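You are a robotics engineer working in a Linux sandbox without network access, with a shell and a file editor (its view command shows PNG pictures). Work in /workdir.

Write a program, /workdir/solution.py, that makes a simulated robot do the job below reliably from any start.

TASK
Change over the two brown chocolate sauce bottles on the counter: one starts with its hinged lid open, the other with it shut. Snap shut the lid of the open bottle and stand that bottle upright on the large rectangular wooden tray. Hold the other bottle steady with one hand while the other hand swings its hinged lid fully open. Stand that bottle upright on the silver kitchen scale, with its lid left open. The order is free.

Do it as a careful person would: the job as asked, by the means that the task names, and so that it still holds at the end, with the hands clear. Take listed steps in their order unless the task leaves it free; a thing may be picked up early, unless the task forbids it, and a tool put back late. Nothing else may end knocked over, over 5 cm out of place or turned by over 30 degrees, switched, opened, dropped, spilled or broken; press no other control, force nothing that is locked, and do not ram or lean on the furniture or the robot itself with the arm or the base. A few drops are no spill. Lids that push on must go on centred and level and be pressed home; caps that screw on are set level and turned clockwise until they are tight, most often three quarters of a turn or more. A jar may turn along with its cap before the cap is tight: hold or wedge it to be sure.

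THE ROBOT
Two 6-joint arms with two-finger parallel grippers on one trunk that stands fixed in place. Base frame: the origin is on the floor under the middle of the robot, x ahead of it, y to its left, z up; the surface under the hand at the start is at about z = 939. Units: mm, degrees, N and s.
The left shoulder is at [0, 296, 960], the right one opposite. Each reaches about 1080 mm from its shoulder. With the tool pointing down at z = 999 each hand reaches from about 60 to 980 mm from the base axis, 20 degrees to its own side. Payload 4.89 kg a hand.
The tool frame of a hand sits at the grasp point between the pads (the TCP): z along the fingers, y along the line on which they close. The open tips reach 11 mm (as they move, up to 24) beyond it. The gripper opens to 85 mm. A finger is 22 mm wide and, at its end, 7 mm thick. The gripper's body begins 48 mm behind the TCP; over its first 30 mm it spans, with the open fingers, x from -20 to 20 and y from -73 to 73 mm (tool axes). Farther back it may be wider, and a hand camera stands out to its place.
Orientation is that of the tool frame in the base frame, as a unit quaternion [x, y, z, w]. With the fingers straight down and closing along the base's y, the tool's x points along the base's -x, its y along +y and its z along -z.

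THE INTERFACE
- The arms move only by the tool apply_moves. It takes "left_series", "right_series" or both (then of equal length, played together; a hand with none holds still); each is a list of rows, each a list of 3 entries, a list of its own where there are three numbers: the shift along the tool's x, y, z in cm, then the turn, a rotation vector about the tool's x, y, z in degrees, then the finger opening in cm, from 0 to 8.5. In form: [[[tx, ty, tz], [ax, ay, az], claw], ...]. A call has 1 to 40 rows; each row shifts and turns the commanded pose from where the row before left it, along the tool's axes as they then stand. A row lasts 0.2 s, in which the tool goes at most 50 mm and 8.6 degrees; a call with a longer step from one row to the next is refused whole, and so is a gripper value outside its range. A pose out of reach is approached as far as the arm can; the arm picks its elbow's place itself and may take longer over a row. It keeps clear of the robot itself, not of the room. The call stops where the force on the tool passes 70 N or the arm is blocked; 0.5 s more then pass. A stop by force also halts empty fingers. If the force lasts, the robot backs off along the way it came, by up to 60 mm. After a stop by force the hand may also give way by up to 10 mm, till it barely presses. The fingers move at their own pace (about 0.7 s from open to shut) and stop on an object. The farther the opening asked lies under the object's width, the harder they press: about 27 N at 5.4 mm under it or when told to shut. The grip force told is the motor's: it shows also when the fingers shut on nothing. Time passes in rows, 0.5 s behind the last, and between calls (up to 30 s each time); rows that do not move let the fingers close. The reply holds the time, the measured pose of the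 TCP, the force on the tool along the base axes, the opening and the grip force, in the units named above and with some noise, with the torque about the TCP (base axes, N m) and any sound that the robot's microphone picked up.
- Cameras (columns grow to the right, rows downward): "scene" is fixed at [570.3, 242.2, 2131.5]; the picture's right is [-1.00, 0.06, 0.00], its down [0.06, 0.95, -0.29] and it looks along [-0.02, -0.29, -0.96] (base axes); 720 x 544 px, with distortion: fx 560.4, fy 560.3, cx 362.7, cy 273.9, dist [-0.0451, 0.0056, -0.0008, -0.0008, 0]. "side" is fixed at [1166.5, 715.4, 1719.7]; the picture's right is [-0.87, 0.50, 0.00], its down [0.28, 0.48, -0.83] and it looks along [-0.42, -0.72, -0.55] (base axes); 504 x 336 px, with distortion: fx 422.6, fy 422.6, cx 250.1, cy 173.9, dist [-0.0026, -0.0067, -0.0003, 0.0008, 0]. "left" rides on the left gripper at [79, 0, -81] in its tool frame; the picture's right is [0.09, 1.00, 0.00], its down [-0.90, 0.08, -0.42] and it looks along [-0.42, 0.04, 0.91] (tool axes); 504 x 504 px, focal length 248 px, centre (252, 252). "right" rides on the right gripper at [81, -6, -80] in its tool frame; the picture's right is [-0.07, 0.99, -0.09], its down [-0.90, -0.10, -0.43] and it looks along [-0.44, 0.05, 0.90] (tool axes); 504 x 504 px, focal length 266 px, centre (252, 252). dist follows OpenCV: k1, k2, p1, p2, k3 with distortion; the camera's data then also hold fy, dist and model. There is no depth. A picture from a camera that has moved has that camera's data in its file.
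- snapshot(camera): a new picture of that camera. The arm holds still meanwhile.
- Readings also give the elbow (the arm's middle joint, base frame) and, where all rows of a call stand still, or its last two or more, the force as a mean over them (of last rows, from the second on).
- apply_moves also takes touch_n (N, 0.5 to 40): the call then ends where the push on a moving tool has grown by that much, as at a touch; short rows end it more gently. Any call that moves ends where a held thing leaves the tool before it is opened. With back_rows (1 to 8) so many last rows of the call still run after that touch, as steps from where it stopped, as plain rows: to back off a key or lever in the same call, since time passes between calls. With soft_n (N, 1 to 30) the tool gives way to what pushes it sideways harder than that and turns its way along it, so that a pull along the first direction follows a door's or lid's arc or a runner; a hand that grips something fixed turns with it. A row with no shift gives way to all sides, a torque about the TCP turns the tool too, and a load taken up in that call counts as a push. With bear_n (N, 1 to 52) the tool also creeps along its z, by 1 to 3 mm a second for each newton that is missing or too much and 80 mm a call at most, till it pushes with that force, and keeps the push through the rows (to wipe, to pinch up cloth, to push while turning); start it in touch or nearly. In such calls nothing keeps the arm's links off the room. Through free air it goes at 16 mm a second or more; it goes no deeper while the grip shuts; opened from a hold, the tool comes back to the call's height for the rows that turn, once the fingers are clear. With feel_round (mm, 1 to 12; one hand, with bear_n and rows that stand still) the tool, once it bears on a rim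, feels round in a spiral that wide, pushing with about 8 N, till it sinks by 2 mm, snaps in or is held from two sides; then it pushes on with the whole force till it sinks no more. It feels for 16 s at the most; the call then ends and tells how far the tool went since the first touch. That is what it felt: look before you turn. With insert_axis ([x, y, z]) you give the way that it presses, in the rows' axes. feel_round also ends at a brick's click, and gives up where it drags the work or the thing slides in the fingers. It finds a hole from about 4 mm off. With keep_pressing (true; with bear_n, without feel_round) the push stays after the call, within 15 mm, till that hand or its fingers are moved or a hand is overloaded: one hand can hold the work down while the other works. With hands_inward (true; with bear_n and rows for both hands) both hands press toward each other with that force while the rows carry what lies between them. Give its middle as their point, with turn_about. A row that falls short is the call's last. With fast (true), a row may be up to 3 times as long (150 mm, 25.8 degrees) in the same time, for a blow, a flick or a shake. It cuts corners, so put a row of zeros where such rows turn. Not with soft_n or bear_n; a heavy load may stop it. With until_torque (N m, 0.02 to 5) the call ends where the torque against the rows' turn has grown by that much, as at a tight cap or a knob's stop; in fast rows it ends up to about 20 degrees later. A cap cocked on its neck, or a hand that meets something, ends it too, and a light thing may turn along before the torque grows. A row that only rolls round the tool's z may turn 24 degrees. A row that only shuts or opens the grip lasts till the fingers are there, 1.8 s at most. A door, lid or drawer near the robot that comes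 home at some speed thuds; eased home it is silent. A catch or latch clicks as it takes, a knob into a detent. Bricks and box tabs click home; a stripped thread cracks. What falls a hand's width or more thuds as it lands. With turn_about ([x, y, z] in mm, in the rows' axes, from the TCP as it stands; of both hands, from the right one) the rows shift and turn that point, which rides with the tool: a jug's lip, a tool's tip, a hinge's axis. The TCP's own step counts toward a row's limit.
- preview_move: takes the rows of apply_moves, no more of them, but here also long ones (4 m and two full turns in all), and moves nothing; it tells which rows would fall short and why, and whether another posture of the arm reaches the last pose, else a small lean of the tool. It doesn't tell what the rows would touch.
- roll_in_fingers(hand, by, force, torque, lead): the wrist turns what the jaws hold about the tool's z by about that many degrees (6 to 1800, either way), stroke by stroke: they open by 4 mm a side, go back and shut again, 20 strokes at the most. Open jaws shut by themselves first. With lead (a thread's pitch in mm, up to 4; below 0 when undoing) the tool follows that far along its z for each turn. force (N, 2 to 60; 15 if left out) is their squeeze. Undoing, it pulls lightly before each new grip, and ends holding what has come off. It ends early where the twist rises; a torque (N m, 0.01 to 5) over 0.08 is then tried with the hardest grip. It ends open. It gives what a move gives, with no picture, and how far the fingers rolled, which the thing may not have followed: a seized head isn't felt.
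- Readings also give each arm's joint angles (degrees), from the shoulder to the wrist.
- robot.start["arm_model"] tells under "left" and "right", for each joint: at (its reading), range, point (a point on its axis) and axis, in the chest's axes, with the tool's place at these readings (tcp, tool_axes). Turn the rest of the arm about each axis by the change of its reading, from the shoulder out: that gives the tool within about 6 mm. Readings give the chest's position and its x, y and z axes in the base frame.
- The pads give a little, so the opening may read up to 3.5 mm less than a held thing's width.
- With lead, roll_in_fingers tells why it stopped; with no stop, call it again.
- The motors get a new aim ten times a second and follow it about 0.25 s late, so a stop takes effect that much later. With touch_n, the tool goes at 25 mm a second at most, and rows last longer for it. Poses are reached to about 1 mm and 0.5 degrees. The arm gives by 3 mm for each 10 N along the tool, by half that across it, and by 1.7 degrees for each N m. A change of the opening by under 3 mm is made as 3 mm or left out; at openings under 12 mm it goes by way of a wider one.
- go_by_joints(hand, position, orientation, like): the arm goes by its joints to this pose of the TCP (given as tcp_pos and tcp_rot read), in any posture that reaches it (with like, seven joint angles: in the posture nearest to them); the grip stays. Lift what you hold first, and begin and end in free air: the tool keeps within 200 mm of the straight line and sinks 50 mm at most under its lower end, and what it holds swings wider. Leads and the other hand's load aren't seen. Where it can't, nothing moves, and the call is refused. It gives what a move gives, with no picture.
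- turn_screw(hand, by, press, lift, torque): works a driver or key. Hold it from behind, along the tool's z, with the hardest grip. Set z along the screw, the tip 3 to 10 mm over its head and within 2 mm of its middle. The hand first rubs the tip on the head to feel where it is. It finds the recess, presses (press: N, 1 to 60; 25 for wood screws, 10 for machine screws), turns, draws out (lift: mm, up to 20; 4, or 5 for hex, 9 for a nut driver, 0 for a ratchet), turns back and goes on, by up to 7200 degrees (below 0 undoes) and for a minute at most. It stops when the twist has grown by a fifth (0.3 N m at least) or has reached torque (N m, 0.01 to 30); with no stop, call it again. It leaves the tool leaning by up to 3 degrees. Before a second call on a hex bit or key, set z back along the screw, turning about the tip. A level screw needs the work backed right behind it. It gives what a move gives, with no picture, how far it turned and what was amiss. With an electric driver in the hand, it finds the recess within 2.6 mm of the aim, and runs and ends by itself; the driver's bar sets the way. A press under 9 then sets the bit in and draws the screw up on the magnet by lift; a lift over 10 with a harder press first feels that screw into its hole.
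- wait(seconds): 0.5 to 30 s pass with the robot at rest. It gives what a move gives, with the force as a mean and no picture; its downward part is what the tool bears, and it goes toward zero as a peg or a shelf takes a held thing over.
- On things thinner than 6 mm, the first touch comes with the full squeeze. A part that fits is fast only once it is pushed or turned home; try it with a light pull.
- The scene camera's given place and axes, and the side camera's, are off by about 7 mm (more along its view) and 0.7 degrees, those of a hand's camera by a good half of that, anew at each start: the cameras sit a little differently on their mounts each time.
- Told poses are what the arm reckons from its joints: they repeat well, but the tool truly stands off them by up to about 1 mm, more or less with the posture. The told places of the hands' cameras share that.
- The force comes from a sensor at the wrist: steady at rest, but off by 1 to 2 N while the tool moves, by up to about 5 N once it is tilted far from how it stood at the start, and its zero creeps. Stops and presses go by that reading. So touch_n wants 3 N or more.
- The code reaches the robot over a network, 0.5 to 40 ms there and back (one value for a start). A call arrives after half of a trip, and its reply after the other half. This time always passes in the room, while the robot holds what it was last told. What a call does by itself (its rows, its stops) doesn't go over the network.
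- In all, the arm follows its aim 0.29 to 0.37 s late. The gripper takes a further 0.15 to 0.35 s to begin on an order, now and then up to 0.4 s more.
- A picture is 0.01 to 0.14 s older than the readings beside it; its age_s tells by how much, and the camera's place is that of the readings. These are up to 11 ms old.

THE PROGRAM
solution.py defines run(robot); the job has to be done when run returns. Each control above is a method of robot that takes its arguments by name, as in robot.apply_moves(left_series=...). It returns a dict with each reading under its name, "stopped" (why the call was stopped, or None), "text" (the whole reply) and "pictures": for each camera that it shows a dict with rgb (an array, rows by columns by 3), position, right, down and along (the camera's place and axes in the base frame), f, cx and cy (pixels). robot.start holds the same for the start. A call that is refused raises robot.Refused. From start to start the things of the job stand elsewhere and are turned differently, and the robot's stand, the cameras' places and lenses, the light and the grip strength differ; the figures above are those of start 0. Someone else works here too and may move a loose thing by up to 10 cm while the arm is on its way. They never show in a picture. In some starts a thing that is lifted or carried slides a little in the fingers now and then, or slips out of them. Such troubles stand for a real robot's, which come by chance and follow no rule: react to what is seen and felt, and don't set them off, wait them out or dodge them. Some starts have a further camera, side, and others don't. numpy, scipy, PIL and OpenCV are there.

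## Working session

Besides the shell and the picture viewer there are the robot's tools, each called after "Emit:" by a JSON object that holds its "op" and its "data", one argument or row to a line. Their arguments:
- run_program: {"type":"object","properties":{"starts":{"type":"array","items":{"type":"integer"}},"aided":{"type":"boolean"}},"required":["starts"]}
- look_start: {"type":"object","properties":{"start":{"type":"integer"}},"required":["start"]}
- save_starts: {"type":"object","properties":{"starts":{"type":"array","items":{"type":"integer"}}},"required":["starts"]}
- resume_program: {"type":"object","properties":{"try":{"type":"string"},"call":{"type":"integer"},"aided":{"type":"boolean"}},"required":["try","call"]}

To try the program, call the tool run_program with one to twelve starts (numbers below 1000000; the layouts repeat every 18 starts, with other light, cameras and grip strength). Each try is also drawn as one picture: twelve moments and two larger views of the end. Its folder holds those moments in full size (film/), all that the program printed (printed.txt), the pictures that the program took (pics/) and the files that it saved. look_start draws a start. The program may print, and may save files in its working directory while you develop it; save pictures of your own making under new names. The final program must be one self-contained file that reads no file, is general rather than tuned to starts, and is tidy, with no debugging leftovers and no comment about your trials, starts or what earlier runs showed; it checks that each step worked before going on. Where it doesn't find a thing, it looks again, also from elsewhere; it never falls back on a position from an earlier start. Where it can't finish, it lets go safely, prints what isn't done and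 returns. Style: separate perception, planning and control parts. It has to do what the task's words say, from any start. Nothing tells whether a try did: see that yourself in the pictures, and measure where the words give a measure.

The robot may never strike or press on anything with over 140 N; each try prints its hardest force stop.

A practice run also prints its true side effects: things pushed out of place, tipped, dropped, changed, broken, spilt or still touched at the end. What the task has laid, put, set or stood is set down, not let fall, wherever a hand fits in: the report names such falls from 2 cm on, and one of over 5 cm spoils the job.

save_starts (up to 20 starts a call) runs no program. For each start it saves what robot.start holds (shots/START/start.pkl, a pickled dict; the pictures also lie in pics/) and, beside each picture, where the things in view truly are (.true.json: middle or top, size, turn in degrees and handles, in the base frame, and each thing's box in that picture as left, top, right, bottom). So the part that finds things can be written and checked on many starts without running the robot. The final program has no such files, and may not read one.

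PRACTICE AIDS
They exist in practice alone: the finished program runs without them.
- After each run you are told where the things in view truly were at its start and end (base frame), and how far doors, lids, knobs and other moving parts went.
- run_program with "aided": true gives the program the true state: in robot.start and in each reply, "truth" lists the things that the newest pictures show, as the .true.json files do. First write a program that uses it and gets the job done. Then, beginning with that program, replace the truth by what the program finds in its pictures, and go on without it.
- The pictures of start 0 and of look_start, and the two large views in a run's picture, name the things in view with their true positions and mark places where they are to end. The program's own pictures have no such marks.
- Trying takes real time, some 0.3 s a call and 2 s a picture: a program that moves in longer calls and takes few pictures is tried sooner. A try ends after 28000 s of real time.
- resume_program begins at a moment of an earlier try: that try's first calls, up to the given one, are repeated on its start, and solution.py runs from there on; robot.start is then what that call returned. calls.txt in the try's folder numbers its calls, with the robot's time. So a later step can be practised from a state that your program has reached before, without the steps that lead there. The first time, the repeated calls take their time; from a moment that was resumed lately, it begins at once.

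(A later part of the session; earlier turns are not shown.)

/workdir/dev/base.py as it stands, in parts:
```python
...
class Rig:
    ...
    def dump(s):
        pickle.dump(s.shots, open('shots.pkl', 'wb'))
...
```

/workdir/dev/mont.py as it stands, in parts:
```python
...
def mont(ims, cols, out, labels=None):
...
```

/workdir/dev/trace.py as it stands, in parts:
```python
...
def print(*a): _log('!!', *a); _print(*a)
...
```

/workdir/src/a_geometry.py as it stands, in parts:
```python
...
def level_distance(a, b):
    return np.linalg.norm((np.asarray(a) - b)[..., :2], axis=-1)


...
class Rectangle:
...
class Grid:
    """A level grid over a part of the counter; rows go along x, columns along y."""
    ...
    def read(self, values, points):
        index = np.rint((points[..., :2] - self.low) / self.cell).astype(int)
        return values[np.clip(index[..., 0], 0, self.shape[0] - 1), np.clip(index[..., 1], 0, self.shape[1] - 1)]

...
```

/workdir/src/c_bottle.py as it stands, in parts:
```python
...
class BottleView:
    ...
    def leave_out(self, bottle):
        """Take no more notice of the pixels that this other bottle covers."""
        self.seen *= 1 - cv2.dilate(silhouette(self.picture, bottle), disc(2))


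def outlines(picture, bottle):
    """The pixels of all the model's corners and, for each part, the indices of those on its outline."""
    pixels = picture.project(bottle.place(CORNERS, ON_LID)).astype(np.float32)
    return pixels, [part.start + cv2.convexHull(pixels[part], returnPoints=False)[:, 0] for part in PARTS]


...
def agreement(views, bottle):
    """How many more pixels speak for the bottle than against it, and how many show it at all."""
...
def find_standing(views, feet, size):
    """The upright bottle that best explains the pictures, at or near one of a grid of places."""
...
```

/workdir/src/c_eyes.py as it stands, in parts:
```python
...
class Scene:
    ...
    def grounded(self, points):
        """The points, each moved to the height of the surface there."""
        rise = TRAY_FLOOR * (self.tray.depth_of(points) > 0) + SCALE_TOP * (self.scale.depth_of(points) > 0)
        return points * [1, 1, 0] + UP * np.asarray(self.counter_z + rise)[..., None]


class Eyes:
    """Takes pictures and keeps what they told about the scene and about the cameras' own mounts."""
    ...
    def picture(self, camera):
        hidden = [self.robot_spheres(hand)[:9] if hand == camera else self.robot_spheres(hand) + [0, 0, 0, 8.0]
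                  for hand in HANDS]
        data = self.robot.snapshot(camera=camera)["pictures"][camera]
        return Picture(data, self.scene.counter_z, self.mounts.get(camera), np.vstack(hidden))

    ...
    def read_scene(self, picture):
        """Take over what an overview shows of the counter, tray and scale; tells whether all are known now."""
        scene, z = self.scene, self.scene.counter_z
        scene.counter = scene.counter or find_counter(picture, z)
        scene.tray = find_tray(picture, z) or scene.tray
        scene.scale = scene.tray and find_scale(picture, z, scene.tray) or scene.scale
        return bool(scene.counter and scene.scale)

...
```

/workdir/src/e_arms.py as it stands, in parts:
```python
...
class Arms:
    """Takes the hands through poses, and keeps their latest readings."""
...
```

```bash
cd /workdir && cat src/d_plan.py src/e_arms.py
```

```text
# ======================================================================================================
# Planning: the arms' reach and clearance, grasps, lid strokes, and where to work and to set down
# ======================================================================================================

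WIDE_OPEN = 85.0
TRAVEL_HEIGHT = 250.0      # above what a bottle stands on: clears a lid that stands straight up
CLUTTER_HEIGHT = 160.0     # taken for all that isn't part of the job
CARRY_GAP = 14.0           # between a carried bottle and what it passes over
TIP_EDGE = np.array([-11.0, 0.0, 24.0])  # the upper edge of the shut fingertips, in tool axes
HOLD_PITCH, SHUT_PITCH, PRY_PITCH = 42.0, 40.0, 20.0


@dataclass(frozen=True, eq=False)
class Pose:
    """A pose of the tool with the fingers closing level; `position` may hold many places at once."""
    position: np.ndarray
    azimuth: float
    pitch: float = 90.0

    @property
    def axes(self):
        return tool_axes(self.azimuth, self.pitch)

    def moved(self, shift):
        return replace(self, position=self.position + shift)

    def backed(self, distance):
        return self.moved(-distance * self.axes[:, 2])

    def raised_to(self, z):
        return replace(self, position=np.maximum(self.position, [-np.inf, -np.inf, z]))

    def toward(self, other, share):
        return Pose(self.position + share * (other.position - self.position),
                    self.azimuth + share * (other.azimuth - self.azimuth),
                    self.pitch + share * (other.pitch - self.pitch))


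@dataclass(frozen=True)
class Grasp:
    """A way to hold an upright bottle; the azimuth counts from the bottle's front."""
    azimuth: float
    pitch: float
    height: float
    short_of_axis: float
    width: float
    opening: float

    def pose(self, foot, front, size):
        azimuth = front + self.azimuth
        return Pose(foot + size * (UP * self.height - heading(azimuth) * self.short_of_axis), azimuth, self.pitch)

    @property
    def run_up(self):
        return 75.0 if self.height < CAP_BOTTOM else 55.0


def cap_grasp(azimuth, pitch=90.0):
    return Grasp(azimuth, pitch, 172.0, 0.0, 2 * CAP_RADIUS, 66.0)


def body_grasp(azimuth):
    return Grasp(azimuth, HOLD_PITCH, 91.0, 12.0, BODY_DEPTH, WIDE_OPEN)


SHIFTING_GRASPS = ([(cap_grasp(a), 0.0) for a in (0.0, 180.0)] + [(body_grasp(a), 100.0) for a in (90.0, -90.0)]
                   + [(cap_grasp(a, 70.0), 150.0) for a in (0.0, 180.0)])  # each with its cost


class ArmModel:
    """One arm in the posture that it starts in: elbow up, wrist not flipped."""

    def __init__(self, hand, start):
        model, chest_axes = start["arm_model"][hand], np.array(start["chest axes"])
        points = start["chest position"] + np.array(model["point"] + [model["tcp"]]) @ chest_axes
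        axes = np.array(model["axis"]) @ chest_axes
        self.side, self.base = SIDE[hand], points[0]
        self.limits = np.delete(np.array(model["range"]), 2, axis=0)
        self.upper_arm = np.linalg.norm(np.cross(points[3] - points[1], axes[1]))
        self.forearm = np.linalg.norm(np.cross(points[4] - points[3], axes[1]))
        self.forearm_offset, self.wrist_offset = (points[[4, 5]] - points[0]) @ axes[1]
        self.wrist_link = abs((points[6] - points[5]) @ axes[5])
        self.tool_length = abs((points[7] - points[5]) @ axes[6])

    def swing(self, pose):
        """The azimuth of the plane in which the arm bends."""
        reach = pose.backed(self.tool_length).position - self.base
        span = np.maximum(level_distance(reach, 0.0), abs(self.wrist_offset) + 1.0)
        return azimuth_of(reach) - np.degrees(np.arcsin(self.wrist_offset / span))

    def unwound(self, pose):
        """The same pose, its azimuth counted so that the last joint is within half a turn of its middle."""
        swing = float(self.swing(pose))
        return replace(pose, azimuth=swing + wrap(pose.azimuth - swing))

    def posture(self, pose):
        """Whether the pose is well within the joints' ranges, and the places of the elbow and wrist."""
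        tool, swing = pose.axes, self.swing(pose)
        ahead, left = heading(swing), heading(swing + 90.0)
        link = np.cross(tool[:, 2], left)
        link /= np.maximum(np.linalg.norm(link, axis=-1, keepdims=True), 1e-6)
        wrist = pose.backed(self.tool_length).position - self.wrist_link * link
        out, high = np.sum((wrist - self.base) * ahead, axis=-1), (wrist - self.base)[..., 2]
        a, b = self.upper_arm, self.forearm
        bend = np.arccos(np.clip((out ** 2 + high ** 2 - a * a - b * b) / (2 * a * b), -1.0, 1.0))
        lean = np.arctan2(out, high) - np.arctan2(b * np.sin(bend), a + b * np.cos(bend))
        nod = lean + bend + np.arctan2(link[..., 2], np.sum(link * ahead, axis=-1))
        sway = np.arccos(np.clip(-self.side * left @ tool[:, 2], -1.0, 1.0))
        roll = self.side * np.arctan2(-link @ tool[:, 1], -link @ tool[:, 0])
        joints = np.degrees(np.stack([-self.side * np.radians(swing), lean, bend, nod, sway, roll], axis=-1))
        margin = np.array([5.0, 5.0, 14.0, 5.0, 12.0, 8.0])
        fine = np.all((joints > self.limits[:, 0] + margin) & (joints < self.limits[:, 1] - margin), axis=-1)
        elbow = (self.base + self.forearm_offset * left
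                 + a * (np.sin(lean)[..., None] * ahead + np.cos(lean)[..., None] * UP))
        return fine & (joints[..., 4] > 22.0) & (out > 120.0), elbow, wrist, left

    def reaches(self, *poses):
        return np.all(np.broadcast_arrays(*(self.posture(pose)[0] for pose in poses)), axis=0)

    def spheres(self, pose, opening=WIDE_OPEN):
        """Spheres (x, y, z, radius) that cover the fingers (the first eight), hand, camera, wrist and forearm."""
        half = opening / 2
        finger = [(half + 3, 14 - 0.15 * opening, 15), (half + 7, -6 - 0.15 * opening, 17),
                  (half + 20, -42, 22), (36 + 0.2 * opening, -68, 25)]
        hand = np.array([(0, sign * y, z, r) for y, z, r in finger for sign in (-1, 1)]
                        + [(0, 0, -72, 30), (0, 0, -110, 44), (0, 0, -150, 44), (0, 0, -195, 46), (0, 0, -242, 52),
                           (0, 0, -275, 46), (50, 0, -95, 14), (84, 0, -88, 21)], float)
        centres = list(np.moveaxis(pose.position[..., None, :] + hand[:, :3] @ pose.axes.T, -2, 0))
        _, elbow, wrist, left = self.posture(pose)
        across = (self.forearm_offset - self.wrist_offset) * left
        centres += [wrist + share * across for share in (0.0, 0.5, 1.0, 1.25)]
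        centres += [elbow + share * (wrist + across - elbow) for share in (0.8, 0.6, 0.4, 0.2, 0.0)]
        radii = np.concatenate([hand[:, 3], [62, 48, 55, 50], [48, 48, 50, 56, 70]])
        centres = np.stack(centres, axis=-2)
        return np.concatenate([centres, np.broadcast_to(radii[:, None], (*centres.shape[:-1], 1))], axis=-1)


def gap_between(spheres, others):
    distance = np.linalg.norm(spheres[..., :, None, :3] - others[..., None, :, :3], axis=-1)
    return (distance - spheres[..., :, None, 3] - others[..., None, :, 3]).min(axis=(-2, -1))


class Obstacles:
    """What stands on the counter, as flat-topped outlines of a few heights."""

    def __init__(self, scene, bottles):
        self.counter_z = scene.counter_z
        in_tray = scene.tray.depth_of(ROOM.points)
        outlines = [(scene.scale.depth_of(ROOM.points) > -8.0, SCALE_TOP + 3.0), (in_tray > 0.0, TRAY_FLOOR),
                    ((in_tray > -8.0) & (in_tray < TRAY_WALL + 8.0), TRAY_RIM), (scene.clutter, CLUTTER_HEIGHT)]
        for bottle in bottles:
            for part in (~ON_LID, ON_LID):
                points = bottle.place(CORNERS, ON_LID)[part]
                mask = np.zeros(ROOM.shape, np.uint8)
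                cells = np.rint((points[:, :2] - ROOM.low) / ROOM.cell)[:, ::-1]
                cv2.fillConvexPoly(mask, cv2.convexHull(np.int32(cells)), 1)
                outlines.append((mask > 0, points[:, 2].max() - self.counter_z))
        self.levels = [(ROOM.distance_to(mask), self.counter_z + height) for mask, height in outlines]

    def clearance(self, spheres):
        gaps = [np.hypot(ROOM.read(distance, spheres), np.maximum(spheres[..., 2] - top, 0.0))
                for distance, top in self.levels]
        return (np.min(gaps + [spheres[..., 2] - self.counter_z], axis=0) - spheres[..., 3]).min(axis=-1)

    def room_around(self, feet):
        """The level distance from a bottle's foot to the nearest thing that rises above that foot."""
        return np.min([np.where(feet[..., 2] < top - 4.0, ROOM.read(distance, feet), 1e4)
                       for distance, top in self.levels], axis=0)


def shortfall(value, wanted):
    return np.maximum(wanted - value, 0.0)


def crowding(clearance):
    """A cost that grows slowly as a clearance gets small, and steeply once it is almost gone."""
    return 3.0 * shortfall(clearance, 35.0) + 100.0 * shortfall(clearance, 10.0)


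def tip_pose(foot, push, pitch, ahead, height, size=1.0):
    """Shut fingers pointing along `push`, their upper edge `ahead` of a bottle's axis and `height` over its foot."""
    edge = foot + size * (heading(push) * ahead + UP * height)
    return Pose(edge - tool_axes(push, pitch) @ TIP_EDGE, push, pitch)


@dataclass(frozen=True, eq=False)
class WorkPlan:
    """Where a bottle is to stand for the work on its lid, and who takes it there with which grasp, if anyone."""
    foot: np.ndarray
    front: float
    holder: str
    hold: Grasp
    mover: str = None
    grasp: Grasp = None


def work_cost(arms, obstacles, holder, hold, feet, front, size, stroke):
    """The cost of holding a bottle at each of these places, while the other hand does `stroke` on its lid."""
    pose = hold.pose(feet, front, size)
    poses = (pose, pose.backed(hold.run_up), pose.backed(hold.run_up).raised_to(feet[0, 2] + TRAVEL_HEIGHT))
    holding = arms[holder].spheres(pose)
    fine = arms[holder].reaches(*poses)
    gap = np.min([obstacles.clearance(arms[holder].spheres(p)) for p in poses], axis=0)
    if stroke is not None:
        arm = arms[OTHER[holder]]
        push, pitch = (front + 180.0, PRY_PITCH) if stroke == "open" else (front, SHUT_PITCH)
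        for ahead, height in ((-85.0, TRAVEL_HEIGHT), (-85.0, 158.0), (-20.0, 158.0), (45.0, 190.0)):
            tip = tip_pose(feet, push, pitch, ahead, height, size)
            spheres = arm.spheres(tip, 0.0)
            fine = fine & arm.reaches(tip)
            gap = np.min([gap, obstacles.clearance(spheres), gap_between(spheres[:, 8:], holding[:, 8:])], axis=0)
    slant = abs(wrap(pose.azimuth + 45.0 * SIDE[holder]))
    return np.where(fine, crowding(gap) + 2.0 * slant + 20.0 * shortfall(30.0, slant) * (stroke is not None), np.inf)


def shift_cost(arm, obstacles, grasp, bottle, feet, front):
    """The cost of taking a bottle in a straight line to each of these places."""
    take, put = grasp.pose(bottle.foot, bottle.front, bottle.size), grasp.pose(feet, front, bottle.size)
    poses = [take, take.backed(grasp.run_up), put, put.backed(grasp.run_up)]
    if not arm.reaches(*poses[:2]):
        return np.full(len(feet), np.inf)
    cost = sum(crowding(obstacles.clearance(arm.spheres(pose, grasp.opening))) for pose in poses) / 2
    shares = np.linspace(0.0, 1.0, 12)[:, None, None]
    room = obstacles.room_around(bottle.foot + shares * (feet - bottle.foot)).min(axis=0)
    cost = cost + 200.0 * (room < min(60.0, obstacles.room_around(bottle.foot)) - 3.0)
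    cost = cost + 0.1 * level_distance(bottle.foot, arm.base) + 0.5 * level_distance(feet, bottle.foot)
    return np.where(arm.reaches(*poses), cost, np.inf)


def plan_work(arms, scene, obstacles, bottle, holder, stroke):
    """The best way to get a bottle into the holder's hand, with room for `stroke` ("open", "shut" or None)."""
    options = []
    for side in (90.0, -90.0):
        hold = body_grasp(side)
        cost = work_cost(arms, obstacles, holder, hold, bottle.foot[None], bottle.front, bottle.size, stroke)[0]
        options.append((cost, WorkPlan(bottle.foot, bottle.front, holder, hold)))
    feet = Grid((420.0, -420.0), (860.0, 421.0), 15.0).points.reshape(-1, 3) + UP * scene.counter_z
    room, inland = obstacles.room_around(feet), scene.counter.depth_of(feet)
    free = (room > 55.0) & (inland > 65.0)
    feet, tight = feet[free], (2.0 * shortfall(room, 95.0) + 1.5 * shortfall(inland, 140.0))[free]
    hold = body_grasp(SIDE[holder] * (90.0 if stroke == "open" else -90.0))
    for slant in (20.0, 32.0, 45.0, 58.0, 70.0) if len(feet) else ():
        front = wrap(-SIDE[holder] * slant - hold.azimuth)
        working = tight + work_cost(arms, obstacles, holder, hold, feet, front, bottle.size, stroke)
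        for mover in HANDS:
            for grasp, extra in SHIFTING_GRASPS:
                cost = working + extra + shift_cost(arms[mover], obstacles, grasp, bottle, feet, front)
                best = np.argmin(cost)
                options.append((cost[best] + 15.0 * (mover != holder),
                                WorkPlan(feet[best], front, holder, hold, mover, grasp)))
    cost, plan = min(options, key=lambda option: option[0])
    return plan if cost < 2000.0 else None


def plan_setdown(arms, hands, scene, obstacles, goal, size):
    """The best hand, place for the bottle's foot and azimuth of the holding hand, on the "tray" or the "scale"."""
    if goal == "scale":
        feet, off_centre = scene.pan[None], 0.0
    else:
        feet = Grid.around(scene.tray.centre, 240.0, 8.0).points.reshape(-1, 3) + UP * (scene.counter_z + TRAY_FLOOR)
        feet = feet[scene.tray.depth_of(feet) > TRAY_WALL + BODY_WIDTH / 2 + 10.0]
        off_centre = 0.3 * level_distance(feet, scene.tray.centre) + 6.0 * shortfall(scene.tray.depth_of(feet), 100.0)
    options = []
    for hand in hands:
        for azimuth in np.arange(-100.0, 101.0, 10.0):
            hold = body_grasp(0.0)
            pose = hold.pose(feet, azimuth, size)
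            poses = (pose, pose.backed(hold.run_up), pose.moved(UP * (TRAY_RIM + CARRY_GAP - TRAY_FLOOR)))
            gap = np.min([obstacles.clearance(arms[hand].spheres(p)) for p in poses], axis=0)
            cost = (off_centre + crowding(gap) + 0.5 * np.abs(wrap(azimuth - azimuth_of(feet - arms[hand].base)))
                    + 0.2 * level_distance(feet, arms[hand].base) + 1e4 * (obstacles.room_around(feet) < 37.0))
            cost = np.where(arms[hand].reaches(*poses), cost, np.inf)
            options.append((cost.min(), hand, feet[np.argmin(cost)], azimuth))
    cost, *plan = min(options, key=lambda option: option[0])
    return plan if cost < 2500.0 else None


def carry_height(arm, obstacles, take, put, start, end):
    """The lowest height of the foot at which a bottle and the hand that holds it get from start to end."""
    take, put = arm.unwound(take), arm.unwound(put)
    shares = np.linspace(0.0, 1.0, 25)
    room = min(50.0, obstacles.room_around(start) - 4.0, obstacles.room_around(end) - 4.0)
    lowest = max(start[2], end[2])
    for top in sorted({lowest} | {top for _, top in obstacles.levels if top > lowest}):
        feet = (start + shares[:, None] * (end - start)) * [1, 1, 0] + UP * top
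        z = top + CARRY_GAP
        poses = [take.moved(UP * (z - start[2])).toward(put.moved(UP * (z - end[2])), share) for share in shares]
        gaps = [obstacles.clearance(arm.spheres(pose, BODY_DEPTH)) for pose in poses]
        if obstacles.room_around(feet).min() > max(room, 20.0) and min(gaps) >= min(12.0, gaps[0], gaps[-1]):
            break
    return z


def view_pose(arm, foot, azimuth, height, pitch=90.0):
    """A reachable pose, as near as may be to the one asked for, that shows a bottle to the hand's camera."""
    outward = float(azimuth_of(foot - arm.base))
    for change in np.arange(0.0, 61.0, 5.0):
        tilted = max(pitch - change, 40.0)
        for share in (1.0, 0.75, 0.5) if change < 40.0 else (0.25, 0.0):
            turned = outward + share * wrap(azimuth - outward)
            back = (height - 130.0) * np.tan(np.radians(0.8 * (90.0 - tilted)))
            pose = Pose(foot + UP * height - heading(turned) * back, turned, tilted)
            if arm.reaches(pose):
                return pose
    return None


def rest_pose(hand, counter_z):
    return Pose(np.array([330.0, SIDE[hand] * 330.0, counter_z + 330.0]), 0.0)


# ======================================================================================================
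# Control: moving the arms
# ======================================================================================================

class Trouble(Exception):
    """A step didn't work as planned; the job looks afresh and tries again."""


class Arms:
    """Takes the hands through poses, and keeps their latest readings."""

    ROW_SHIFT, ROW_TURN, ROWS_PER_CALL = 40.0, 8.0, 40

    def __init__(self, robot):
        self.robot, self.reading = robot, robot.start
        self.models = {hand: ArmModel(hand, robot.start) for hand in HANDS}
        self.opening = {hand: min(self.width(hand), WIDE_OPEN) for hand in HANDS}
        self.aim = {hand: self.measured(hand) for hand in HANDS}

    def measured(self, hand):
        return (np.array(self.reading[f"{hand}_tcp_pos"], float),
                Rotation.from_quat(self.reading[f"{hand}_tcp_rot"]).as_matrix())

    def pose(self, hand, aimed=False):
        position, axes = self.aim[hand] if aimed else self.measured(hand)
        azimuth = float(azimuth_of(axes[:, 1])) - 90.0
        pitch = np.degrees(np.arctan2(-axes[2, 2], axes[:, 2] @ heading(azimuth)))
        return self.models[hand].unwound(Pose(position, azimuth, pitch))

    def width(self, hand):
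        return self.reading[f"{hand}_grip_width"]

    def force(self, hand):
        return np.array(self.reading[f"{hand}_ft_force"], float)

    def spheres(self, hand):
        return self.models[hand].spheres(self.pose(hand), self.width(hand))

    def heard(self, sound):
        return sound in self.reading["text"].lower()

    def move(self, hand, poses, step=ROW_SHIFT, opening=None, loaded=False):
        """Go through the poses. A `loaded` hand presses on something, and goes on from its aim, not its place."""
        if opening is not None:
            self.opening[hand] = opening
        if self._play({hand: self._rows(hand, poses, step, loaded)}):
            raise Trouble(f"the {hand} arm was {self.reading['stopped']}")
        if not loaded and np.linalg.norm(self.measured(hand)[0] - poses[-1].position) > 10.0:
            raise Trouble(f"the {hand} arm fell short of its aim")

    def move_both(self, poses):
        if self._play({hand: self._rows(hand, poses[hand], self.ROW_SHIFT, False) for hand in HANDS}):
            raise Trouble(f"the arms were {self.reading['stopped']}")

    def feel(self, hand, poses, force, step, loaded=False):
        """Go through the poses till the push on the tool has grown by `force`; tells whether it did."""
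        return self._play({hand: self._rows(hand, poses, step, loaded)}, touch_n=force)

    def grip(self, hand, opening):
        self.opening[hand] = opening
        self.settle(hand)

    def settle(self, hand):
        self._play({hand: [self._still(hand)] * 3})

    def _still(self, hand):
        return [[0.0, 0.0, 0.0], [0.0, 0.0, 0.0], self.opening[hand] / 10.0]

    def _rows(self, hand, poses, step, loaded):
        if not loaded:
            self.aim[hand] = self.measured(hand)
        (position, axes), last, rows = self.aim[hand], self.pose(hand, aimed=True), []
        for pose in map(self.models[hand].unwound, poses):
            angle = np.hypot(pose.azimuth - last.azimuth, pose.pitch - last.pitch)
            count = int(max(np.linalg.norm(pose.position - last.position) / step, angle / self.ROW_TURN)) + 1
            for index in range(1, count + 1):
                target = last.toward(pose, index / count)
                twist = Rotation.from_matrix(axes.T @ target.axes).as_rotvec(degrees=True)
                twist *= min(1.0, 8.5 / max(np.linalg.norm(twist), 1e-9))
                shift = axes.T @ (target.position - position)
                rows.append([(shift / 10.0).tolist(), twist.tolist(), self.opening[hand] / 10.0])
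                position, axes = target.position, axes @ Rotation.from_rotvec(twist, degrees=True).as_matrix()
            last = pose
        self.aim[hand] = position, axes
        return rows

    def _play(self, rows, **options):
        """Send rows for one or both hands; tells whether the robot stopped early."""
        count = max(map(len, rows.values()))
        rows = {hand: series + [self._still(hand)] * (count - len(series)) for hand, series in rows.items()}
        for first in range(0, count, self.ROWS_PER_CALL):
            series = {f"{hand}_series": rows[hand][first:first + self.ROWS_PER_CALL] for hand in rows}
            try:
                self.reading = self.robot.apply_moves(**series, **options)
            except self.robot.Refused as refusal:
                raise Trouble(f"a move was refused ({refusal})") from refusal
            if self.reading["stopped"]:
                self.aim.update({hand: self.measured(hand) for hand in rows})
                return True
        return False
```

```bash
cd /workdir && cat src/f_job.py dev/trace.py dev/lib.py dev/build.sh dev/tscene.py dev/mont.py; cat runs/007_start7/log.txt; ls shots/0 shots/0/pics; cat shots/0/pics/*scene.true.json
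```

```text
# ======================================================================================================
# Control: the job
# ======================================================================================================

@dataclass(eq=False)
class Task:
    bottle: Bottle
    stroke: str
    goal: str
    lid_done: bool = False
    done: bool = False

    @property
    def lid_looks_right(self):
        return self.bottle.lid < 6.0 if self.stroke == "shut" else self.bottle.lid > LID_OPEN - 10.0


class Job:
    ATTEMPTS = 7

    def __init__(self, robot):
        self.arms = Arms(robot)
        self.eyes = Eyes(robot, self.arms.spheres)
        self.scene, self.models = self.eyes.scene, self.arms.models
        self.tasks = []

    def do(self):
        self.survey()
        for task in self.tasks:
            for _ in range(self.ATTEMPTS):
                try:
                    self.advance(task)
                except Trouble as trouble:
                    print(f"Looking again, because {trouble}.")
                    self.let_go()
                if task.done:
                    break
        self.rest()

    def advance(self, task):
        """Look at a bottle and do what is left to do with it."""
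        self.look_over()
        self.locate(task)
        task.lid_done = task.lid_done and task.lid_looks_right
        task.done = task.lid_done and self.at_goal(task)
        if task.done:
            return
        obstacles = self.obstacles(task)
        setdown = plan_setdown(self.models, HANDS, self.scene, obstacles, task.goal, task.bottle.size)
        plan = setdown and plan_work(self.models, self.scene, obstacles, task.bottle, setdown[0],
                                     None if task.lid_done else task.stroke)
        if not plan:
            raise Trouble(f"no clear way to the {task.goal} was found")
        if plan.mover:
            self.take(plan.mover, task, plan.grasp)
            self.carry(plan.mover, task, plan.grasp, plan.foot, plan.front)
            if plan.mover != plan.holder:
                self.rest()
        self.take(plan.holder, task, plan.hold)
        if not task.lid_done:
            self.work_lid(OTHER[plan.holder], task)
        self.deliver(plan.holder, task, plan.hold)

    def at_goal(self, task):
        if task.goal == "scale":
            return level_distance(task.bottle.foot, self.scene.pan) < 28.0
        return self.scene.tray.depth_of(task.bottle.foot) > TRAY_WALL + BODY_WIDTH / 2

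    def others(self, task):
        return [other.bottle for other in self.tasks if other is not task]

    def obstacles(self, task):
        return Obstacles(self.scene, self.others(task))

    # ---- getting about

    def route(self, hand, target):
        """Up, across above everything on the counter, and down to the target."""
        z, model = self.scene.counter_z + TRAVEL_HEIGHT, self.models[hand]
        return [high for high in (self.arms.pose(hand).raised_to(z), target.raised_to(z))
                if model.reaches(high)] + [target]

    def travel(self, hand, target, opening=WIDE_OPEN):
        self.arms.move(hand, self.route(hand, target), opening=opening)

    def rest(self):
        self.arms.move_both({hand: self.route(hand, rest_pose(hand, self.scene.counter_z)) for hand in HANDS})

    def let_go(self):
        for hand in HANDS:
            pose = self.arms.pose(hand)
            if pose.position[2] < self.scene.counter_z + 215.0:
                self.arms.grip(hand, 70.0 if pose.pitch > 60 else WIDE_OPEN)
                self.arms.move(hand, [pose.backed(60.0)], step=15.0)

    # ---- looking

    def survey(self):
        """Find everything, look closely at each bottle with the hand on its side, and set up the two tasks."""
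        self.rest()
        picture = self.eyes.picture("scene")
        if not self.eyes.read_scene(picture):
            raise Trouble("the tray and the scale weren't both found")
        spotted = sorted(self.eyes.spot_bottles(picture, 1.0), key=lambda bottle: -bottle.foot[1])
        if len(spotted) < 2:
            raise Trouble("two bottles weren't found")
        bottles = list(spotted)
        for index, hand in enumerate(HANDS):
            views = self.views(hand, bottles[index], [bottles[1 - index]],
                               ((0.0, 250.0, 50.0), (-65.0, 265.0, 75.0), (65.0, 245.0, 80.0)))
            bottles[index] = self.eyes.study(hand, views, bottles[index])
            if bottles[index] is None:
                raise Trouble("a bottle wasn't seen clearly")
            self.rest()
        self.eyes.align(picture, spotted, bottles)
        shut, wide = sorted(bottles, key=lambda bottle: bottle.lid)
        self.tasks = [Task(wide, "shut", "tray"), Task(shut, "open", "scale")]

    def views(self, hand, bottle, others, stations):
        """Views of a bottle from stations: the azimuth from the arm's own direction, the height and the pitch."""
        model, views = self.models[hand], []
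        for azimuth, height, pitch in stations:
            pose = view_pose(model, bottle.foot, azimuth_of(bottle.foot - model.base) + azimuth, height, pitch)
            if pose is None:
                raise Trouble("a bottle is out of reach")
            self.travel(hand, pose)
            views.append(self.eyes.view(self.eyes.picture(hand), others))
        return views

    def look_over(self):
        """With the arms drawn back, see where everything stands now."""
        self.rest()
        picture = self.eyes.picture("scene")
        self.eyes.read_scene(picture)
        spotted = self.eyes.spot_bottles(picture, self.tasks[0].bottle.size)
        self.eyes.read_clutter(picture, spotted)
        if len(spotted) == 2:
            order = min((spotted, spotted[::-1]), key=lambda order: sum(
                min(level_distance(task.bottle.foot, bottle.foot), 150.0) for task, bottle in zip(self.tasks, order)))
            for task, bottle in zip(self.tasks, order):
                if level_distance(task.bottle.foot, bottle.foot) > 15.0:
                    task.bottle = bottle

    def locate(self, task):
        hand = min(HANDS, key=lambda hand: level_distance(task.bottle.foot, self.models[hand].base))
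        views = self.views(hand, task.bottle, self.others(task), ((-25.0, 250.0, 55.0), (25.0, 250.0, 75.0)))
        bottle = self.eyes.find_near(views, task.bottle, 130.0)
        if bottle is None:
            raise Trouble("a bottle wasn't seen clearly")
        task.bottle = bottle
        self.rest()

    # ---- handling a bottle

    def take(self, hand, task, grasp):
        """Grip a bottle, after a last look at it from close by."""
        bottle = task.bottle
        self.travel(hand, grasp.pose(bottle.foot, bottle.front, bottle.size).backed(grasp.run_up), grasp.opening)
        seen = self.eyes.find_near([self.eyes.view(self.eyes.picture(hand), self.others(task))], bottle, 40.0)
        if seen is None or level_distance(seen.foot, bottle.foot) > 15.0 or abs(wrap(seen.front - bottle.front)) > 15.0:
            raise Trouble("the bottle no longer stands as it did")
        task.bottle = bottle = replace(bottle, foot=self.scene.grounded(seen.foot))
        pose = grasp.pose(bottle.foot, bottle.front, bottle.size)
        self.arms.move(hand, [pose.backed(grasp.run_up - 10.0), pose], step=14.0)
        self.arms.grip(hand, 0.0)
        self.check_hold(hand, grasp)

    def check_hold(self, hand, grasp):
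        if abs(self.arms.width(hand) - grasp.width) > 7.0:
            raise Trouble(f"the {hand} hand doesn't hold the bottle as it should")

    def carry(self, hand, task, grasp, foot, front):
        """Carry the held bottle to a place, stand it there by feel, let go and draw back."""
        arms, bottle = self.arms, task.bottle
        take, put = grasp.pose(bottle.foot, bottle.front, bottle.size), grasp.pose(foot, front, bottle.size)
        z = carry_height(self.models[hand], self.obstacles(task), take, put, bottle.foot, foot)
        arms.move(hand, [take.moved(UP * (z - bottle.foot[2]))], step=15.0)
        self.check_hold(hand, grasp)
        arms.move(hand, [put.moved(UP * (z - foot[2]))], step=30.0)
        self.check_hold(hand, grasp)
        task.bottle = replace(bottle, foot=foot, axes=turn(2, front))
        if not arms.feel(hand, [put.moved(-6.0 * UP)], force=6.0, step=3.0):
            raise Trouble("nothing was felt under the bottle")
        arms.grip(hand, grasp.opening)
        arms.move(hand, [arms.pose(hand).backed(grasp.run_up)], step=15.0)

    def deliver(self, hand, task, hold):
        setdown = plan_setdown(self.models, [hand], self.scene, self.obstacles(task), task.goal, task.bottle.size)
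        if not setdown:
            raise Trouble(f"no clear way to the {task.goal} was found")
        _, foot, azimuth = setdown
        self.carry(hand, task, hold, foot, azimuth - hold.azimuth)

    # ---- working a lid

    def work_lid(self, hand, task):
        """Open or shut the lid of the bottle that the other hand holds, till it both feels and looks done."""
        for _ in range(3):
            felt = (self.swing_open if task.stroke == "open" else self.snap_shut)(hand, task.bottle)
            push = self.arms.pose(hand).azimuth
            self.travel(hand, view_pose(self.models[hand], task.bottle.foot, push, 250.0, 45.0))
            view = self.eyes.view(self.eyes.picture(hand), self.others(task))
            expected = replace(task.bottle, lid=LID_OPEN if task.stroke == "open" else 0.0)
            seen = self.eyes.find_near([view], expected, 10.0)
            task.bottle = replace(task.bottle, lid=(seen or expected).lid)
            task.lid_done = felt and task.lid_looks_right
            if task.lid_done:
                self.travel(hand, rest_pose(hand, self.scene.counter_z))
                return
        raise Trouble(f"the lid didn't {task.stroke}")

    def swing_open(self, hand, bottle):
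        """Thumb the lid open: lean on the cap, slide up under the tab, and push the lid over to its stop."""
        arms, push = self.arms, bottle.front + 180.0

        def tip(ahead, height):
            return tip_pose(bottle.foot, push, PRY_PITCH, ahead, height, bottle.size)

        self.travel(hand, tip(-45.0, 161.0), opening=0.0)
        arms.move(hand, [tip(-26.0, 161.0)], step=10.0)
        arms.settle(hand)
        free, ahead = arms.force(hand), -CAP_RADIUS
        for _ in range(5):
            arms.move(hand, [tip(ahead, 161.0)], step=3.0, loaded=True)
            arms.settle(hand)
            lean = (free - arms.force(hand)) @ heading(push)
            if lean > 3.0:
                break
            ahead += min(2.5, (4.0 - lean) / 1.2)
        arms.move(hand, [tip(ahead, 167.0), tip(ahead + 1.5, 174.0), tip(ahead + 5.0, 184.0)], step=2.0, loaded=True)
        arms.move(hand, [tip(-3.0, 191.0), tip(10.0, 196.0), tip(28.0, 196.0)], step=4.0, loaded=True)
        at_stop = arms.feel(hand, [tip(48.0, 192.0)], force=4.0, step=1.0, loaded=True)
        arms.move(hand, [arms.pose(hand).moved(20.0 * UP - 12.0 * heading(push))], step=8.0)
        return at_stop

    def snap_shut(self, hand, bottle):
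        """Lift the lid from behind, fold it over the cap and press its front down till it clicks."""
        arms, push = self.arms, bottle.front

        def tip(ahead, height):
            return tip_pose(bottle.foot, push, SHUT_PITCH, ahead, height, bottle.size)

        self.travel(hand, tip(-78.0, 160.0), opening=0.0)
        arms.move(hand, [tip(-50.0, 160.0)], step=10.0)
        arms.move(hand, [tip(-44.0, 176.0), tip(-34.0, 192.0), tip(-24.0, 199.0), tip(22.0, 200.0)], step=4.0,
                  loaded=True)
        pressed = arms.feel(hand, [tip(22.0, 178.0)], force=20.0, step=1.5, loaded=True)
        if not arms.heard("click"):
            pressed = arms.feel(hand, [tip(22.0, 168.0)], force=25.0, step=1.0, loaded=True)
        arms.move(hand, [tip(22.0, 215.0)], step=8.0, loaded=True)
        return pressed


def run(robot):
    job = Job(robot)
    try:
        job.do()
    except Trouble as trouble:
        print(f"Stopped, because {trouble}.")
    for task in job.tasks:
        if not task.done:
            print(f"Not done: {task.stroke} a bottle's lid and stand it on the {task.goal}.")


# ---- development overlay
import pickle as _pk, time as _time, traceback as _tb
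np.set_printoptions(precision=1, suppress=True, linewidth=200)
_L = []; _SH = []; _G = {'truth': None}
def _log(*a): _L.append(' '.join(str(x) for x in a))
def _true():
    out = []
    T = _G['truth'] or []
    for b in T:
        if b['name'] == 'chocolate sauce bottle':
            l = [t for t in T if 'flip lid' in t['name'] and np.linalg.norm(np.subtract(t['pivot'], b['centre'])) < 92]
            out.append((b, l[0] if l else None))
    return out
def _fmt(x):
    if isinstance(x, Bottle):
        s = f'B({x.foot} f{x.front:.0f} l{x.lid:.0f} s{x.size:.3f}' + ('' if x.upright else f' axis{x.axes[:,2]}')
        T = _true()
        if T:
            b, l = min(T, key=lambda t: level_distance(t[0]['centre'], x.at(83)))
            s += f" ERR{x.at(83.2) - b['centre']} top{x.at(166.3)[2]-b['foot_top_z'][1]:.1f} yaw{wrap(x.front - b['yaw'] + 90):.0f} tilt{b['tilt']}" + (f" truelid{l['now']}" if l else '')
        return s + ')'
    if isinstance(x, WorkPlan): return f'Plan({x.foot} f{x.front:.0f} {x.holder} {x.hold.azimuth} mover {x.mover} {x.grasp and (x.grasp.azimuth, x.grasp.pitch)})'
    if isinstance(x, Rectangle): return f'R({x.centre[:2]} {x.yaw:.0f} {x.size[0]:.0f})' + str([(t['name'][-4:], t.get('centre', t.get('top'))[:2], t['yaw']) for t in _G['truth'] or [] if t['name'] == ('wooden tray' if x.size[0] > 300 else 'kitchen scale pan')])
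    if isinstance(x, (list, tuple)): return '[' + ', '.join(map(_fmt, x)) + ']'
    if isinstance(x, (float, np.floating)): return f'{x:.2f}'
    return str(x)
def _wrap(owner, name, enter=False):
    f = owner[name] if isinstance(owner, dict) else getattr(owner, name, None)
    if f is None: return
    def g(*a, **k):
        if enter: _log('==', name, *[x for x in a if isinstance(x, str)], *[x.stroke for x in a if isinstance(x, Task)]); _G['step'] = name
        t = _time.process_time(); r = f(*a, **k)
        if not enter: _log('  ', name, '->', _fmt(r), f'{_time.process_time() - t:.1f}s')
        return r
    if isinstance(owner, dict): owner[name] = g
    else: setattr(owner, name, g)
for _n in ('survey', 'advance', 'look_over', 'locate', 'take', 'carry', 'swing_open', 'snap_shut', 'let_go', 'deliver', 'stand_up', 'set_down'): _wrap(Job, _n, True)
for _n in ('spot_bottles', 'study', 'find_near', 'in_hand', 'lid_angle'): _wrap(Eyes, _n)
for _n in ('plan_work', 'plan_setdown', 'carry_height', 'find_tray', 'find_scale', 'plan_righting'):
    if _n in globals(): _wrap(globals(), _n)
class _Spy:
    def __init__(s, r): s.r = r; s.start = r.start; s.Refused = r.Refused; s.n = 0; s.last = r.start
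    def __getattr__(s, name):
        def call(**k):
            r = getattr(s.r, name)(**k); s.n += 1
            if name == 'snapshot':
                _G['truth'] = r.get('truth'); j = _G.get('job')
                _SH.append(dict(cam=k['camera'], pic=r['pictures'][k['camera']], truth=r.get('truth'), step=_G.get('step'), n=s.n, mounts=dict(j.eyes.mounts), z=j.scene.counter_z, tray=j.scene.tray and vars(j.scene.tray), scale=j.scene.scale and vars(j.scene.scale), read={a: b for a, b in s.last.items() if a not in ('pictures', 'truth')}))
                _log(f'   #{s.n} snap{len(_SH) - 1}', k['camera'], [(b['centre'], b['yaw'], b['tilt'], l and l['now']) for b, l in _true()] if _G['truth'] else '')
            else:
                s.last = r
                extra = [x for x in r['text'].split('\n') if not x.startswith(('left_', 'right_', 'chest', 'time', 'left joints', 'right joints'))]
                for h in HANDS:
                    if h + '_series' in k or k.get('hand') == h:
                        _log(f"   #{s.n} t{r['time']} {h[0]} {r[h + '_tcp_pos']} F{r[h + '_ft_force']} w{r[h + '_grip_width']} g{r[h + '_gripper_force']}", ' | '.join(extra).replace("the force on the tool changed by as much as was asked; the commanded pose now lies on the row's line, as far along as the tool got", 'TOUCH'))
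            return r
        return call
_run = run; _init = Job.__init__; _print = print
def _i(s, r): _G['job'] = s; _init(s, r)
Job.__init__ = _i
def print(*a): _log('!!', *a); _print(*a)
def run(robot):
    try: _run(_Spy(robot))
    except Exception: print(_tb.format_exc())
    finally:
        open('log.txt', 'w').write('\n'.join(_L).replace('.0,', ',').replace('.0]', ']') + '\n')
        _pk.dump(dict(start={k: v for k, v in robot.start.items() if k != 'pictures'}, shots=[dict(s, pic=dict(s['pic'], rgb=None)) for s in _SH]), open('shots.pkl', 'wb'))
import pickle,sys,time,glob,os,json
sys.path.insert(0,'/workdir/dev')
from mont import mont
exec(''.join(open(f).read() for f in sorted(glob.glob('/workdir/src/[a-f]*.py'))))
np.set_printoptions(precision=1,suppress=True,linewidth=200)
def pose_of(r,h):
    A=Rotation.from_quat(r[h+'_tcp_rot']).as_matrix()
    az=float(azimuth_of(A[:,1]))-90; p=np.degrees(np.arctan2(-A[2,2],A[:,2]@heading(az)))
    return Pose(np.array(r[h+'_tcp_pos']),az,p)
def draw(rgb,view,b,mount=None,size=400,layer=False,margin=25):
    p=view.picture; old=p.mount
    if mount is not None: p.mount=mount
    px,hulls=outlines(p,b); p.mount=old
    c=(px.min(0)+px.max(0))/2; r=(px.max(0)-px.min(0)).max()/2+margin; k=size/2/r
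    M=np.float32([[k,0,size/2-k*c[0]],[0,k,size/2-k*c[1]]])
    src=(255*(rgb[...,::-1]/255.)**0.6).astype(np.uint8)
    if layer: src=np.uint8(255*np.dstack([view.likeness]*3))
    src[view.seen<0.5,0]=160
    im=cv2.warpAffine(src,M,(size,size),flags=cv2.INTER_CUBIC)
    for h in hulls: cv2.polylines(im,[np.int32(16*(px[h]*k+M[:,2]))],True,(0,255,0),1,cv2.LINE_AA,4)
    return im
#!/bin/bash
cd /workdir; if [ "$1" = final ]; then cat src/[a-f]*.py > solution.py; else cat src/[a-f]*.py dev/trace.py $@ > solution.py; fi; python3 -c "import solution" && wc -l solution.py
import pickle,json,glob,sys,time,os
sys.path.insert(0,'dev')
from mont import mont
exec(open('src/a_geometry.py').read()+open('src/b_scene.py').read())
def truth(i):
    t={}
    for f in glob.glob(f'shots/{i%18}/pics/*.true.json'):
        for o in json.load(open(f))['things']: t[(o['name'],str(o.get('centre')))]=o
    return list(t.values())
_b=best_rectangle; Q=[]
def best_rectangle(*a):
    r=_b(*a); Q.append(round(float(r[1]),2)); return r
ims=[];ids=sorted(map(int,os.listdir('shots')))
if len(sys.argv)>1: ids=[i for i in ids if int(sys.argv[1])<=i<int(sys.argv[2])]
for i in ids:
    s=pickle.load(open(f'shots/{i}/start.pkl','rb')); T={o['name']:o for o in truth(i)}
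    t0=time.time(); Q.clear()
    p=Picture(s['pictures']['scene'],939.)
    tray=find_tray(p,939.); sc=find_scale(p,939.,tray) if tray else None
    c=find_counter(p,939.); top=c.depth_of(ROOM.points)>0; bare=~find_clutter(p,939.)
    tt=T['wooden tray']; ts=T['kitchen scale pan']
    print(i,Q,'tray',tray and ((tray.centre-tt['centre'])[:2], round(wrap(2*(tray.yaw-tt['yaw']))/2),round(tray.size[0])),'scale',sc and ((sc.centre+18*heading(sc.yaw)-ts['top'])[:2].round(),round(wrap(sc.yaw-ts['yaw']-90))),'edge',c.yaw,round(np.linalg.norm(c.centre)-400))
    im=p.plan(s['pictures']['scene']['rgb'][...,::-1],ROOM,939.).astype(np.uint8)
    im[top&~bare]=im[top&~bare]//2+np.uint8([0,0,127]); im[~top]//=3
    ims.append(cv2.resize(im,None,fx=.55,fy=.55,interpolation=cv2.INTER_AREA))
mont(ims,6,'v/a.png',[str(i) for i in ids])
import sys, cv2, numpy as np
def mont(ims, cols, out, labels=None):
    h=max(i.shape[0] for i in ims); w=max(i.shape[1] for i in ims)
    rows=(len(ims)+cols-1)//cols
    M=np.zeros((rows*h,cols*w,3),np.uint8)
    for k,i in enumerate(ims):
        y,x=k//cols*h,k%cols*w
        M[y:y+i.shape[0],x:x+i.shape[1]]=i
        if labels: cv2.putText(M,labels[k],(x+4,y+16),0,0.5,(0,255,255),1)
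    cv2.imwrite(out,M)
if __name__=='__main__':
    cols=int(sys.argv[1]); fs=sys.argv[3:]
    mont([cv2.imread(f) for f in fs],cols,sys.argv[2],[f.split('/')[-1] for f in fs])
== survey
   #1 t2.3 l [328.9, 329.8, 1268.7] F[0.6, -0.6, -0.1] w85.1 g0.0 
   #1 t2.3 r [329.7, -329.8, 1269.5] F[-0.4, 0.4, 0.4] w85.1 g0.2 
   #2 snap0 scene [([675, -201, 1018], -171, 0, 143.0), ([535, 15, 1018], 70, 0, -0.0)]
   find_tray -> R([ 979. -217.] 177 451)[('tray', [959, -208], 177.0)] 1.6s
   find_scale -> R([691. 233.] -2 220)[(' pan', [689, 246], -93.0)] 2.5s
   spot_bottles -> [B([ 684. -220.  939.] f117 l120 s1.000 ERR[  9.  -19.    4.2] top4.3 yaw18 tilt0 truelid143.0)] 0.5s
!! Stopped, because two bottles weren't found.
shots/0:
pics
start.pkl

shots/0/pics:
000_left.json
000_left.png
000_left.true.json
000_right.json
000_right.png
000_right.true.json
000_scene.json
000_scene.png
000_scene.true.json
000_side.json
000_side.png
000_side.true.json
{"time_s": 0.0, "things": [{"name": "second chocolate sauce bottle flip lid", "centre": [561.0, -233.0, 1115.0], "handles": [[558.0, -247.0, 1130.0]], "moves": "turns", "axis": [0.98, -0.2, 0.0], "pivot": [565.0, -215.0, 1106.0], "now": 143.4, "shut_open": [0.0, 150.0], "box": [347, 184, 366, 205]}, {"name": "chocolate sauce bottle", "centre": [569.0, -197.0, 1022.0], "size": [72.0, 46.0, 166.0], "yaw": 169.0, "tilt": 0, "foot_top_z": [939.0, 1105.0], "box": [338, 206, 372, 252]}, {"name": "wooden tray", "centre": [913.0, -154.0, 970.0], "size": [460.0, 310.0, 62.0], "yaw": 165.0, "tilt": 0, "foot_top_z": [939.0, 1001.0], "handles": [[1130.0, -211.0, 995.0], [696.0, -97.0, 995.0]], "box": [77, 181, 318, 357]}, {"name": "chocolate sauce bottle", "centre": [603.0, -9.0, 1022.0], "size": [72.0, 46.0, 166.0], "yaw": 121.0, "tilt": 0, "foot_top_z":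 [939.0, 1105.0], "box": [328, 299, 358, 339]}, {"name": "chocolate sauce bottle flip lid", "centre": [602.0, -10.0, 1116.0], "handles": [[619.0, 1.0, 1119.0]], "moves": "turns", "axis": [0.52, -0.85, 0.0], "pivot": [587.0, -19.0, 1106.0], "now": 18.0, "shut_open": [0.0, 150.0], "box": [330, 295, 352, 315]}, {"name": "kitchen scale pan", "top": [688.0, 233.0, 957.0], "size": [146.0, 140.0], "yaw": -93.0}, {"name": "kitchen scale tare button", "centre": [582.0, 183.0, 958.0], "handles": [[582.0, 183.0, 960.0]], "moves": "slides", "axis": [0.0, 0.0, -1.0], "now": -0.0, "shut_open": [0.0, 2.0], "box": [353, 409, 363, 418]}, {"name": "kitchen scale", "centre": [670.0, 234.0, 948.0], "size": [170.0, 220.0, 18.0], "yaw": -93.0, "tilt": 0, "foot_top_z": [939.0, 957.0], "box": [261, 399, 371, 486]}]}
```

```bash
cd /workdir && ls runs/007_start7 runs/007_start7/pics; cat > dev/tspot.py <<'E'
exec(open('/workdir/dev/lib.py').read())
def truth(i):
    t={}
    for f in glob.glob(f'shots/{i}/pics/*.true.json'):
        for o in json.load(open(f))['things']: t[(o['name'],str(o.get('centre')))]=o
    return list(t.values())
class R: pass
ims=[]
ids=range(int(sys.argv[1]),int(sys.argv[2]))
for i in ids:
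    s=pickle.load(open(f'shots/{i}/start.pkl','rb'))
    r=R(); r.start=s; r.snapshot=lambda camera: s
    arms=Arms(r); e=Eyes(r,arms.spheres)
    p=e.picture('scene')
    c=f'/tmp/scene{i}.pkl'
    if os.path.exists(c):
        d=pickle.load(open(c,'rb')); e.scene.counter,e.scene.tray,e.scene.scale=[Rectangle(**x) for x in d]
    else:
        ok=e.read_scene(p)
        if not ok: print(i,'scene fail',e.scene); continue
        pickle.dump([vars(x) for x in (e.scene.counter,e.scene.tray,e.scene.scale)],open(c,'wb'))
    T=[o for o in truth(i) if o['name']=='chocolate sauce bottle']
    view=e.view(p); v0=e.view(p)
    feet = e.scene.grounded(Grid((380.0, -520.0), (1100.0, 520.0), 7.0).points)
    out=[]
    im=np.hstack([s['pictures']['scene']['rgb'][...,::-1]]).copy(); lk=np.uint8(255*np.dstack([v0.likeness*v0.seen+0.5*(1-v0.seen),v0.likeness*v0.seen,v0.likeness*v0.seen]))
    for _ in range(4):
        b=find_standing([view],feet,1.0); votes,area=agreement([view],b); view.leave_out(b)
        d=min(level_distance(t['centre'],b.foot) for t in T) if T else -1
        out.append(f'{votes/max(area,1):.2f}/{area:.0f} d{d:.0f}')
        px,hulls=outlines(p,b)
        for h in hulls: cv2.polylines(lk,[np.int32(16*px[h])],True,(0,255,0),1,cv2.LINE_AA,4)
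    print(i,len(T),out)
    ims.append(np.hstack([im[130:400,260:420],lk[130:400,260:420]]))
mont(ims,5,'v/a.png',[str(i) for i in ids])
E
python3 dev/tspot.py 0 20
```

```text
runs/007_start7:
calls.txt
film
film.png
log.txt
pics
printed.txt
shots.pkl
solution.py

runs/007_start7/pics:
000_left.json
000_left.png
000_right.json
000_right.png
000_scene.json
000_scene.png
000_side.json
000_side.png
002_scene.json
002_scene.png
0 2 ['0.54/925 d8', '0.17/1611 d11', '-0.23/1392 d414', '-0.92/1281 d531']
1 2 ['0.64/1370 d10', '0.73/2042 d8', '-0.54/1052 d162', '-0.50/1568 d453']
2 2 ['0.13/788 d5', '0.16/945 d16', '0.14/1437 d751', '-0.51/752 d839']
3 2 ['0.64/655 d19', '0.43/667 d27', '-0.56/448 d227', '-0.19/619 d340']
4 2 ['0.69/821 d10', '0.61/1333 d10', '0.09/1512 d497', '-0.02/208 d512']
5 2 ['0.33/1028 d3', '0.49/1238 d17', '-0.04/1399 d510', '-0.39/1342 d465']
6 2 ['0.49/839 d15', '0.26/622 d14', '0.08/780 d731', '-0.26/927 d476']
7 2 ['0.61/616 d21', '0.30/750 d15', '-0.65/885 d724', '-0.84/631 d154']
8 2 ['0.67/578 d15', '0.29/651 d14', '-0.06/964 d739', '-0.60/694 d394']
9 2 ['0.58/1191 d3', '0.63/1313 d6', '-0.11/1584 d445', '-0.17/1597 d452']
10 2 ['0.19/896 d22', '0.33/1152 d19', '-0.36/1422 d367', '-0.78/870 d163']
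11 2 ['0.55/1449 d11', '0.31/1138 d13', '-0.14/1056 d226', '-0.19/960 d254']
12 2 ['0.34/1124 d8', '0.27/1531 d10', '-0.25/1461 d363', '-0.50/557 d308']
13 2 ['0.55/654 d26', '0.29/720 d27', '-0.10/1092 d771', '-0.92/657 d187']
14 2 ['0.46/1182 d11', '0.44/1565 d12', '0.81/956 d574', '-0.37/1774 d547']
15 2 ['0.43/468 d14', '0.35/469 d5', '-0.76/354 d199', '-0.87/459 d187']
16 2 ['0.48/450 d12', '0.45/439 d17', '0.06/764 d770', '-0.89/464 d420']
17 2 ['0.44/1265 d4', '0.22/1104 d19', '0.18/1244 d706', '-0.30/1120 d100']
18 2 ['0.52/1199 d11', '0.58/1305 d16', '-0.44/972 d146', '-0.59/1333 d474']
19 2 ['0.64/1299 d16', '0.37/846 d21', '-0.70/860 d192', '0.31/2 d425']
```

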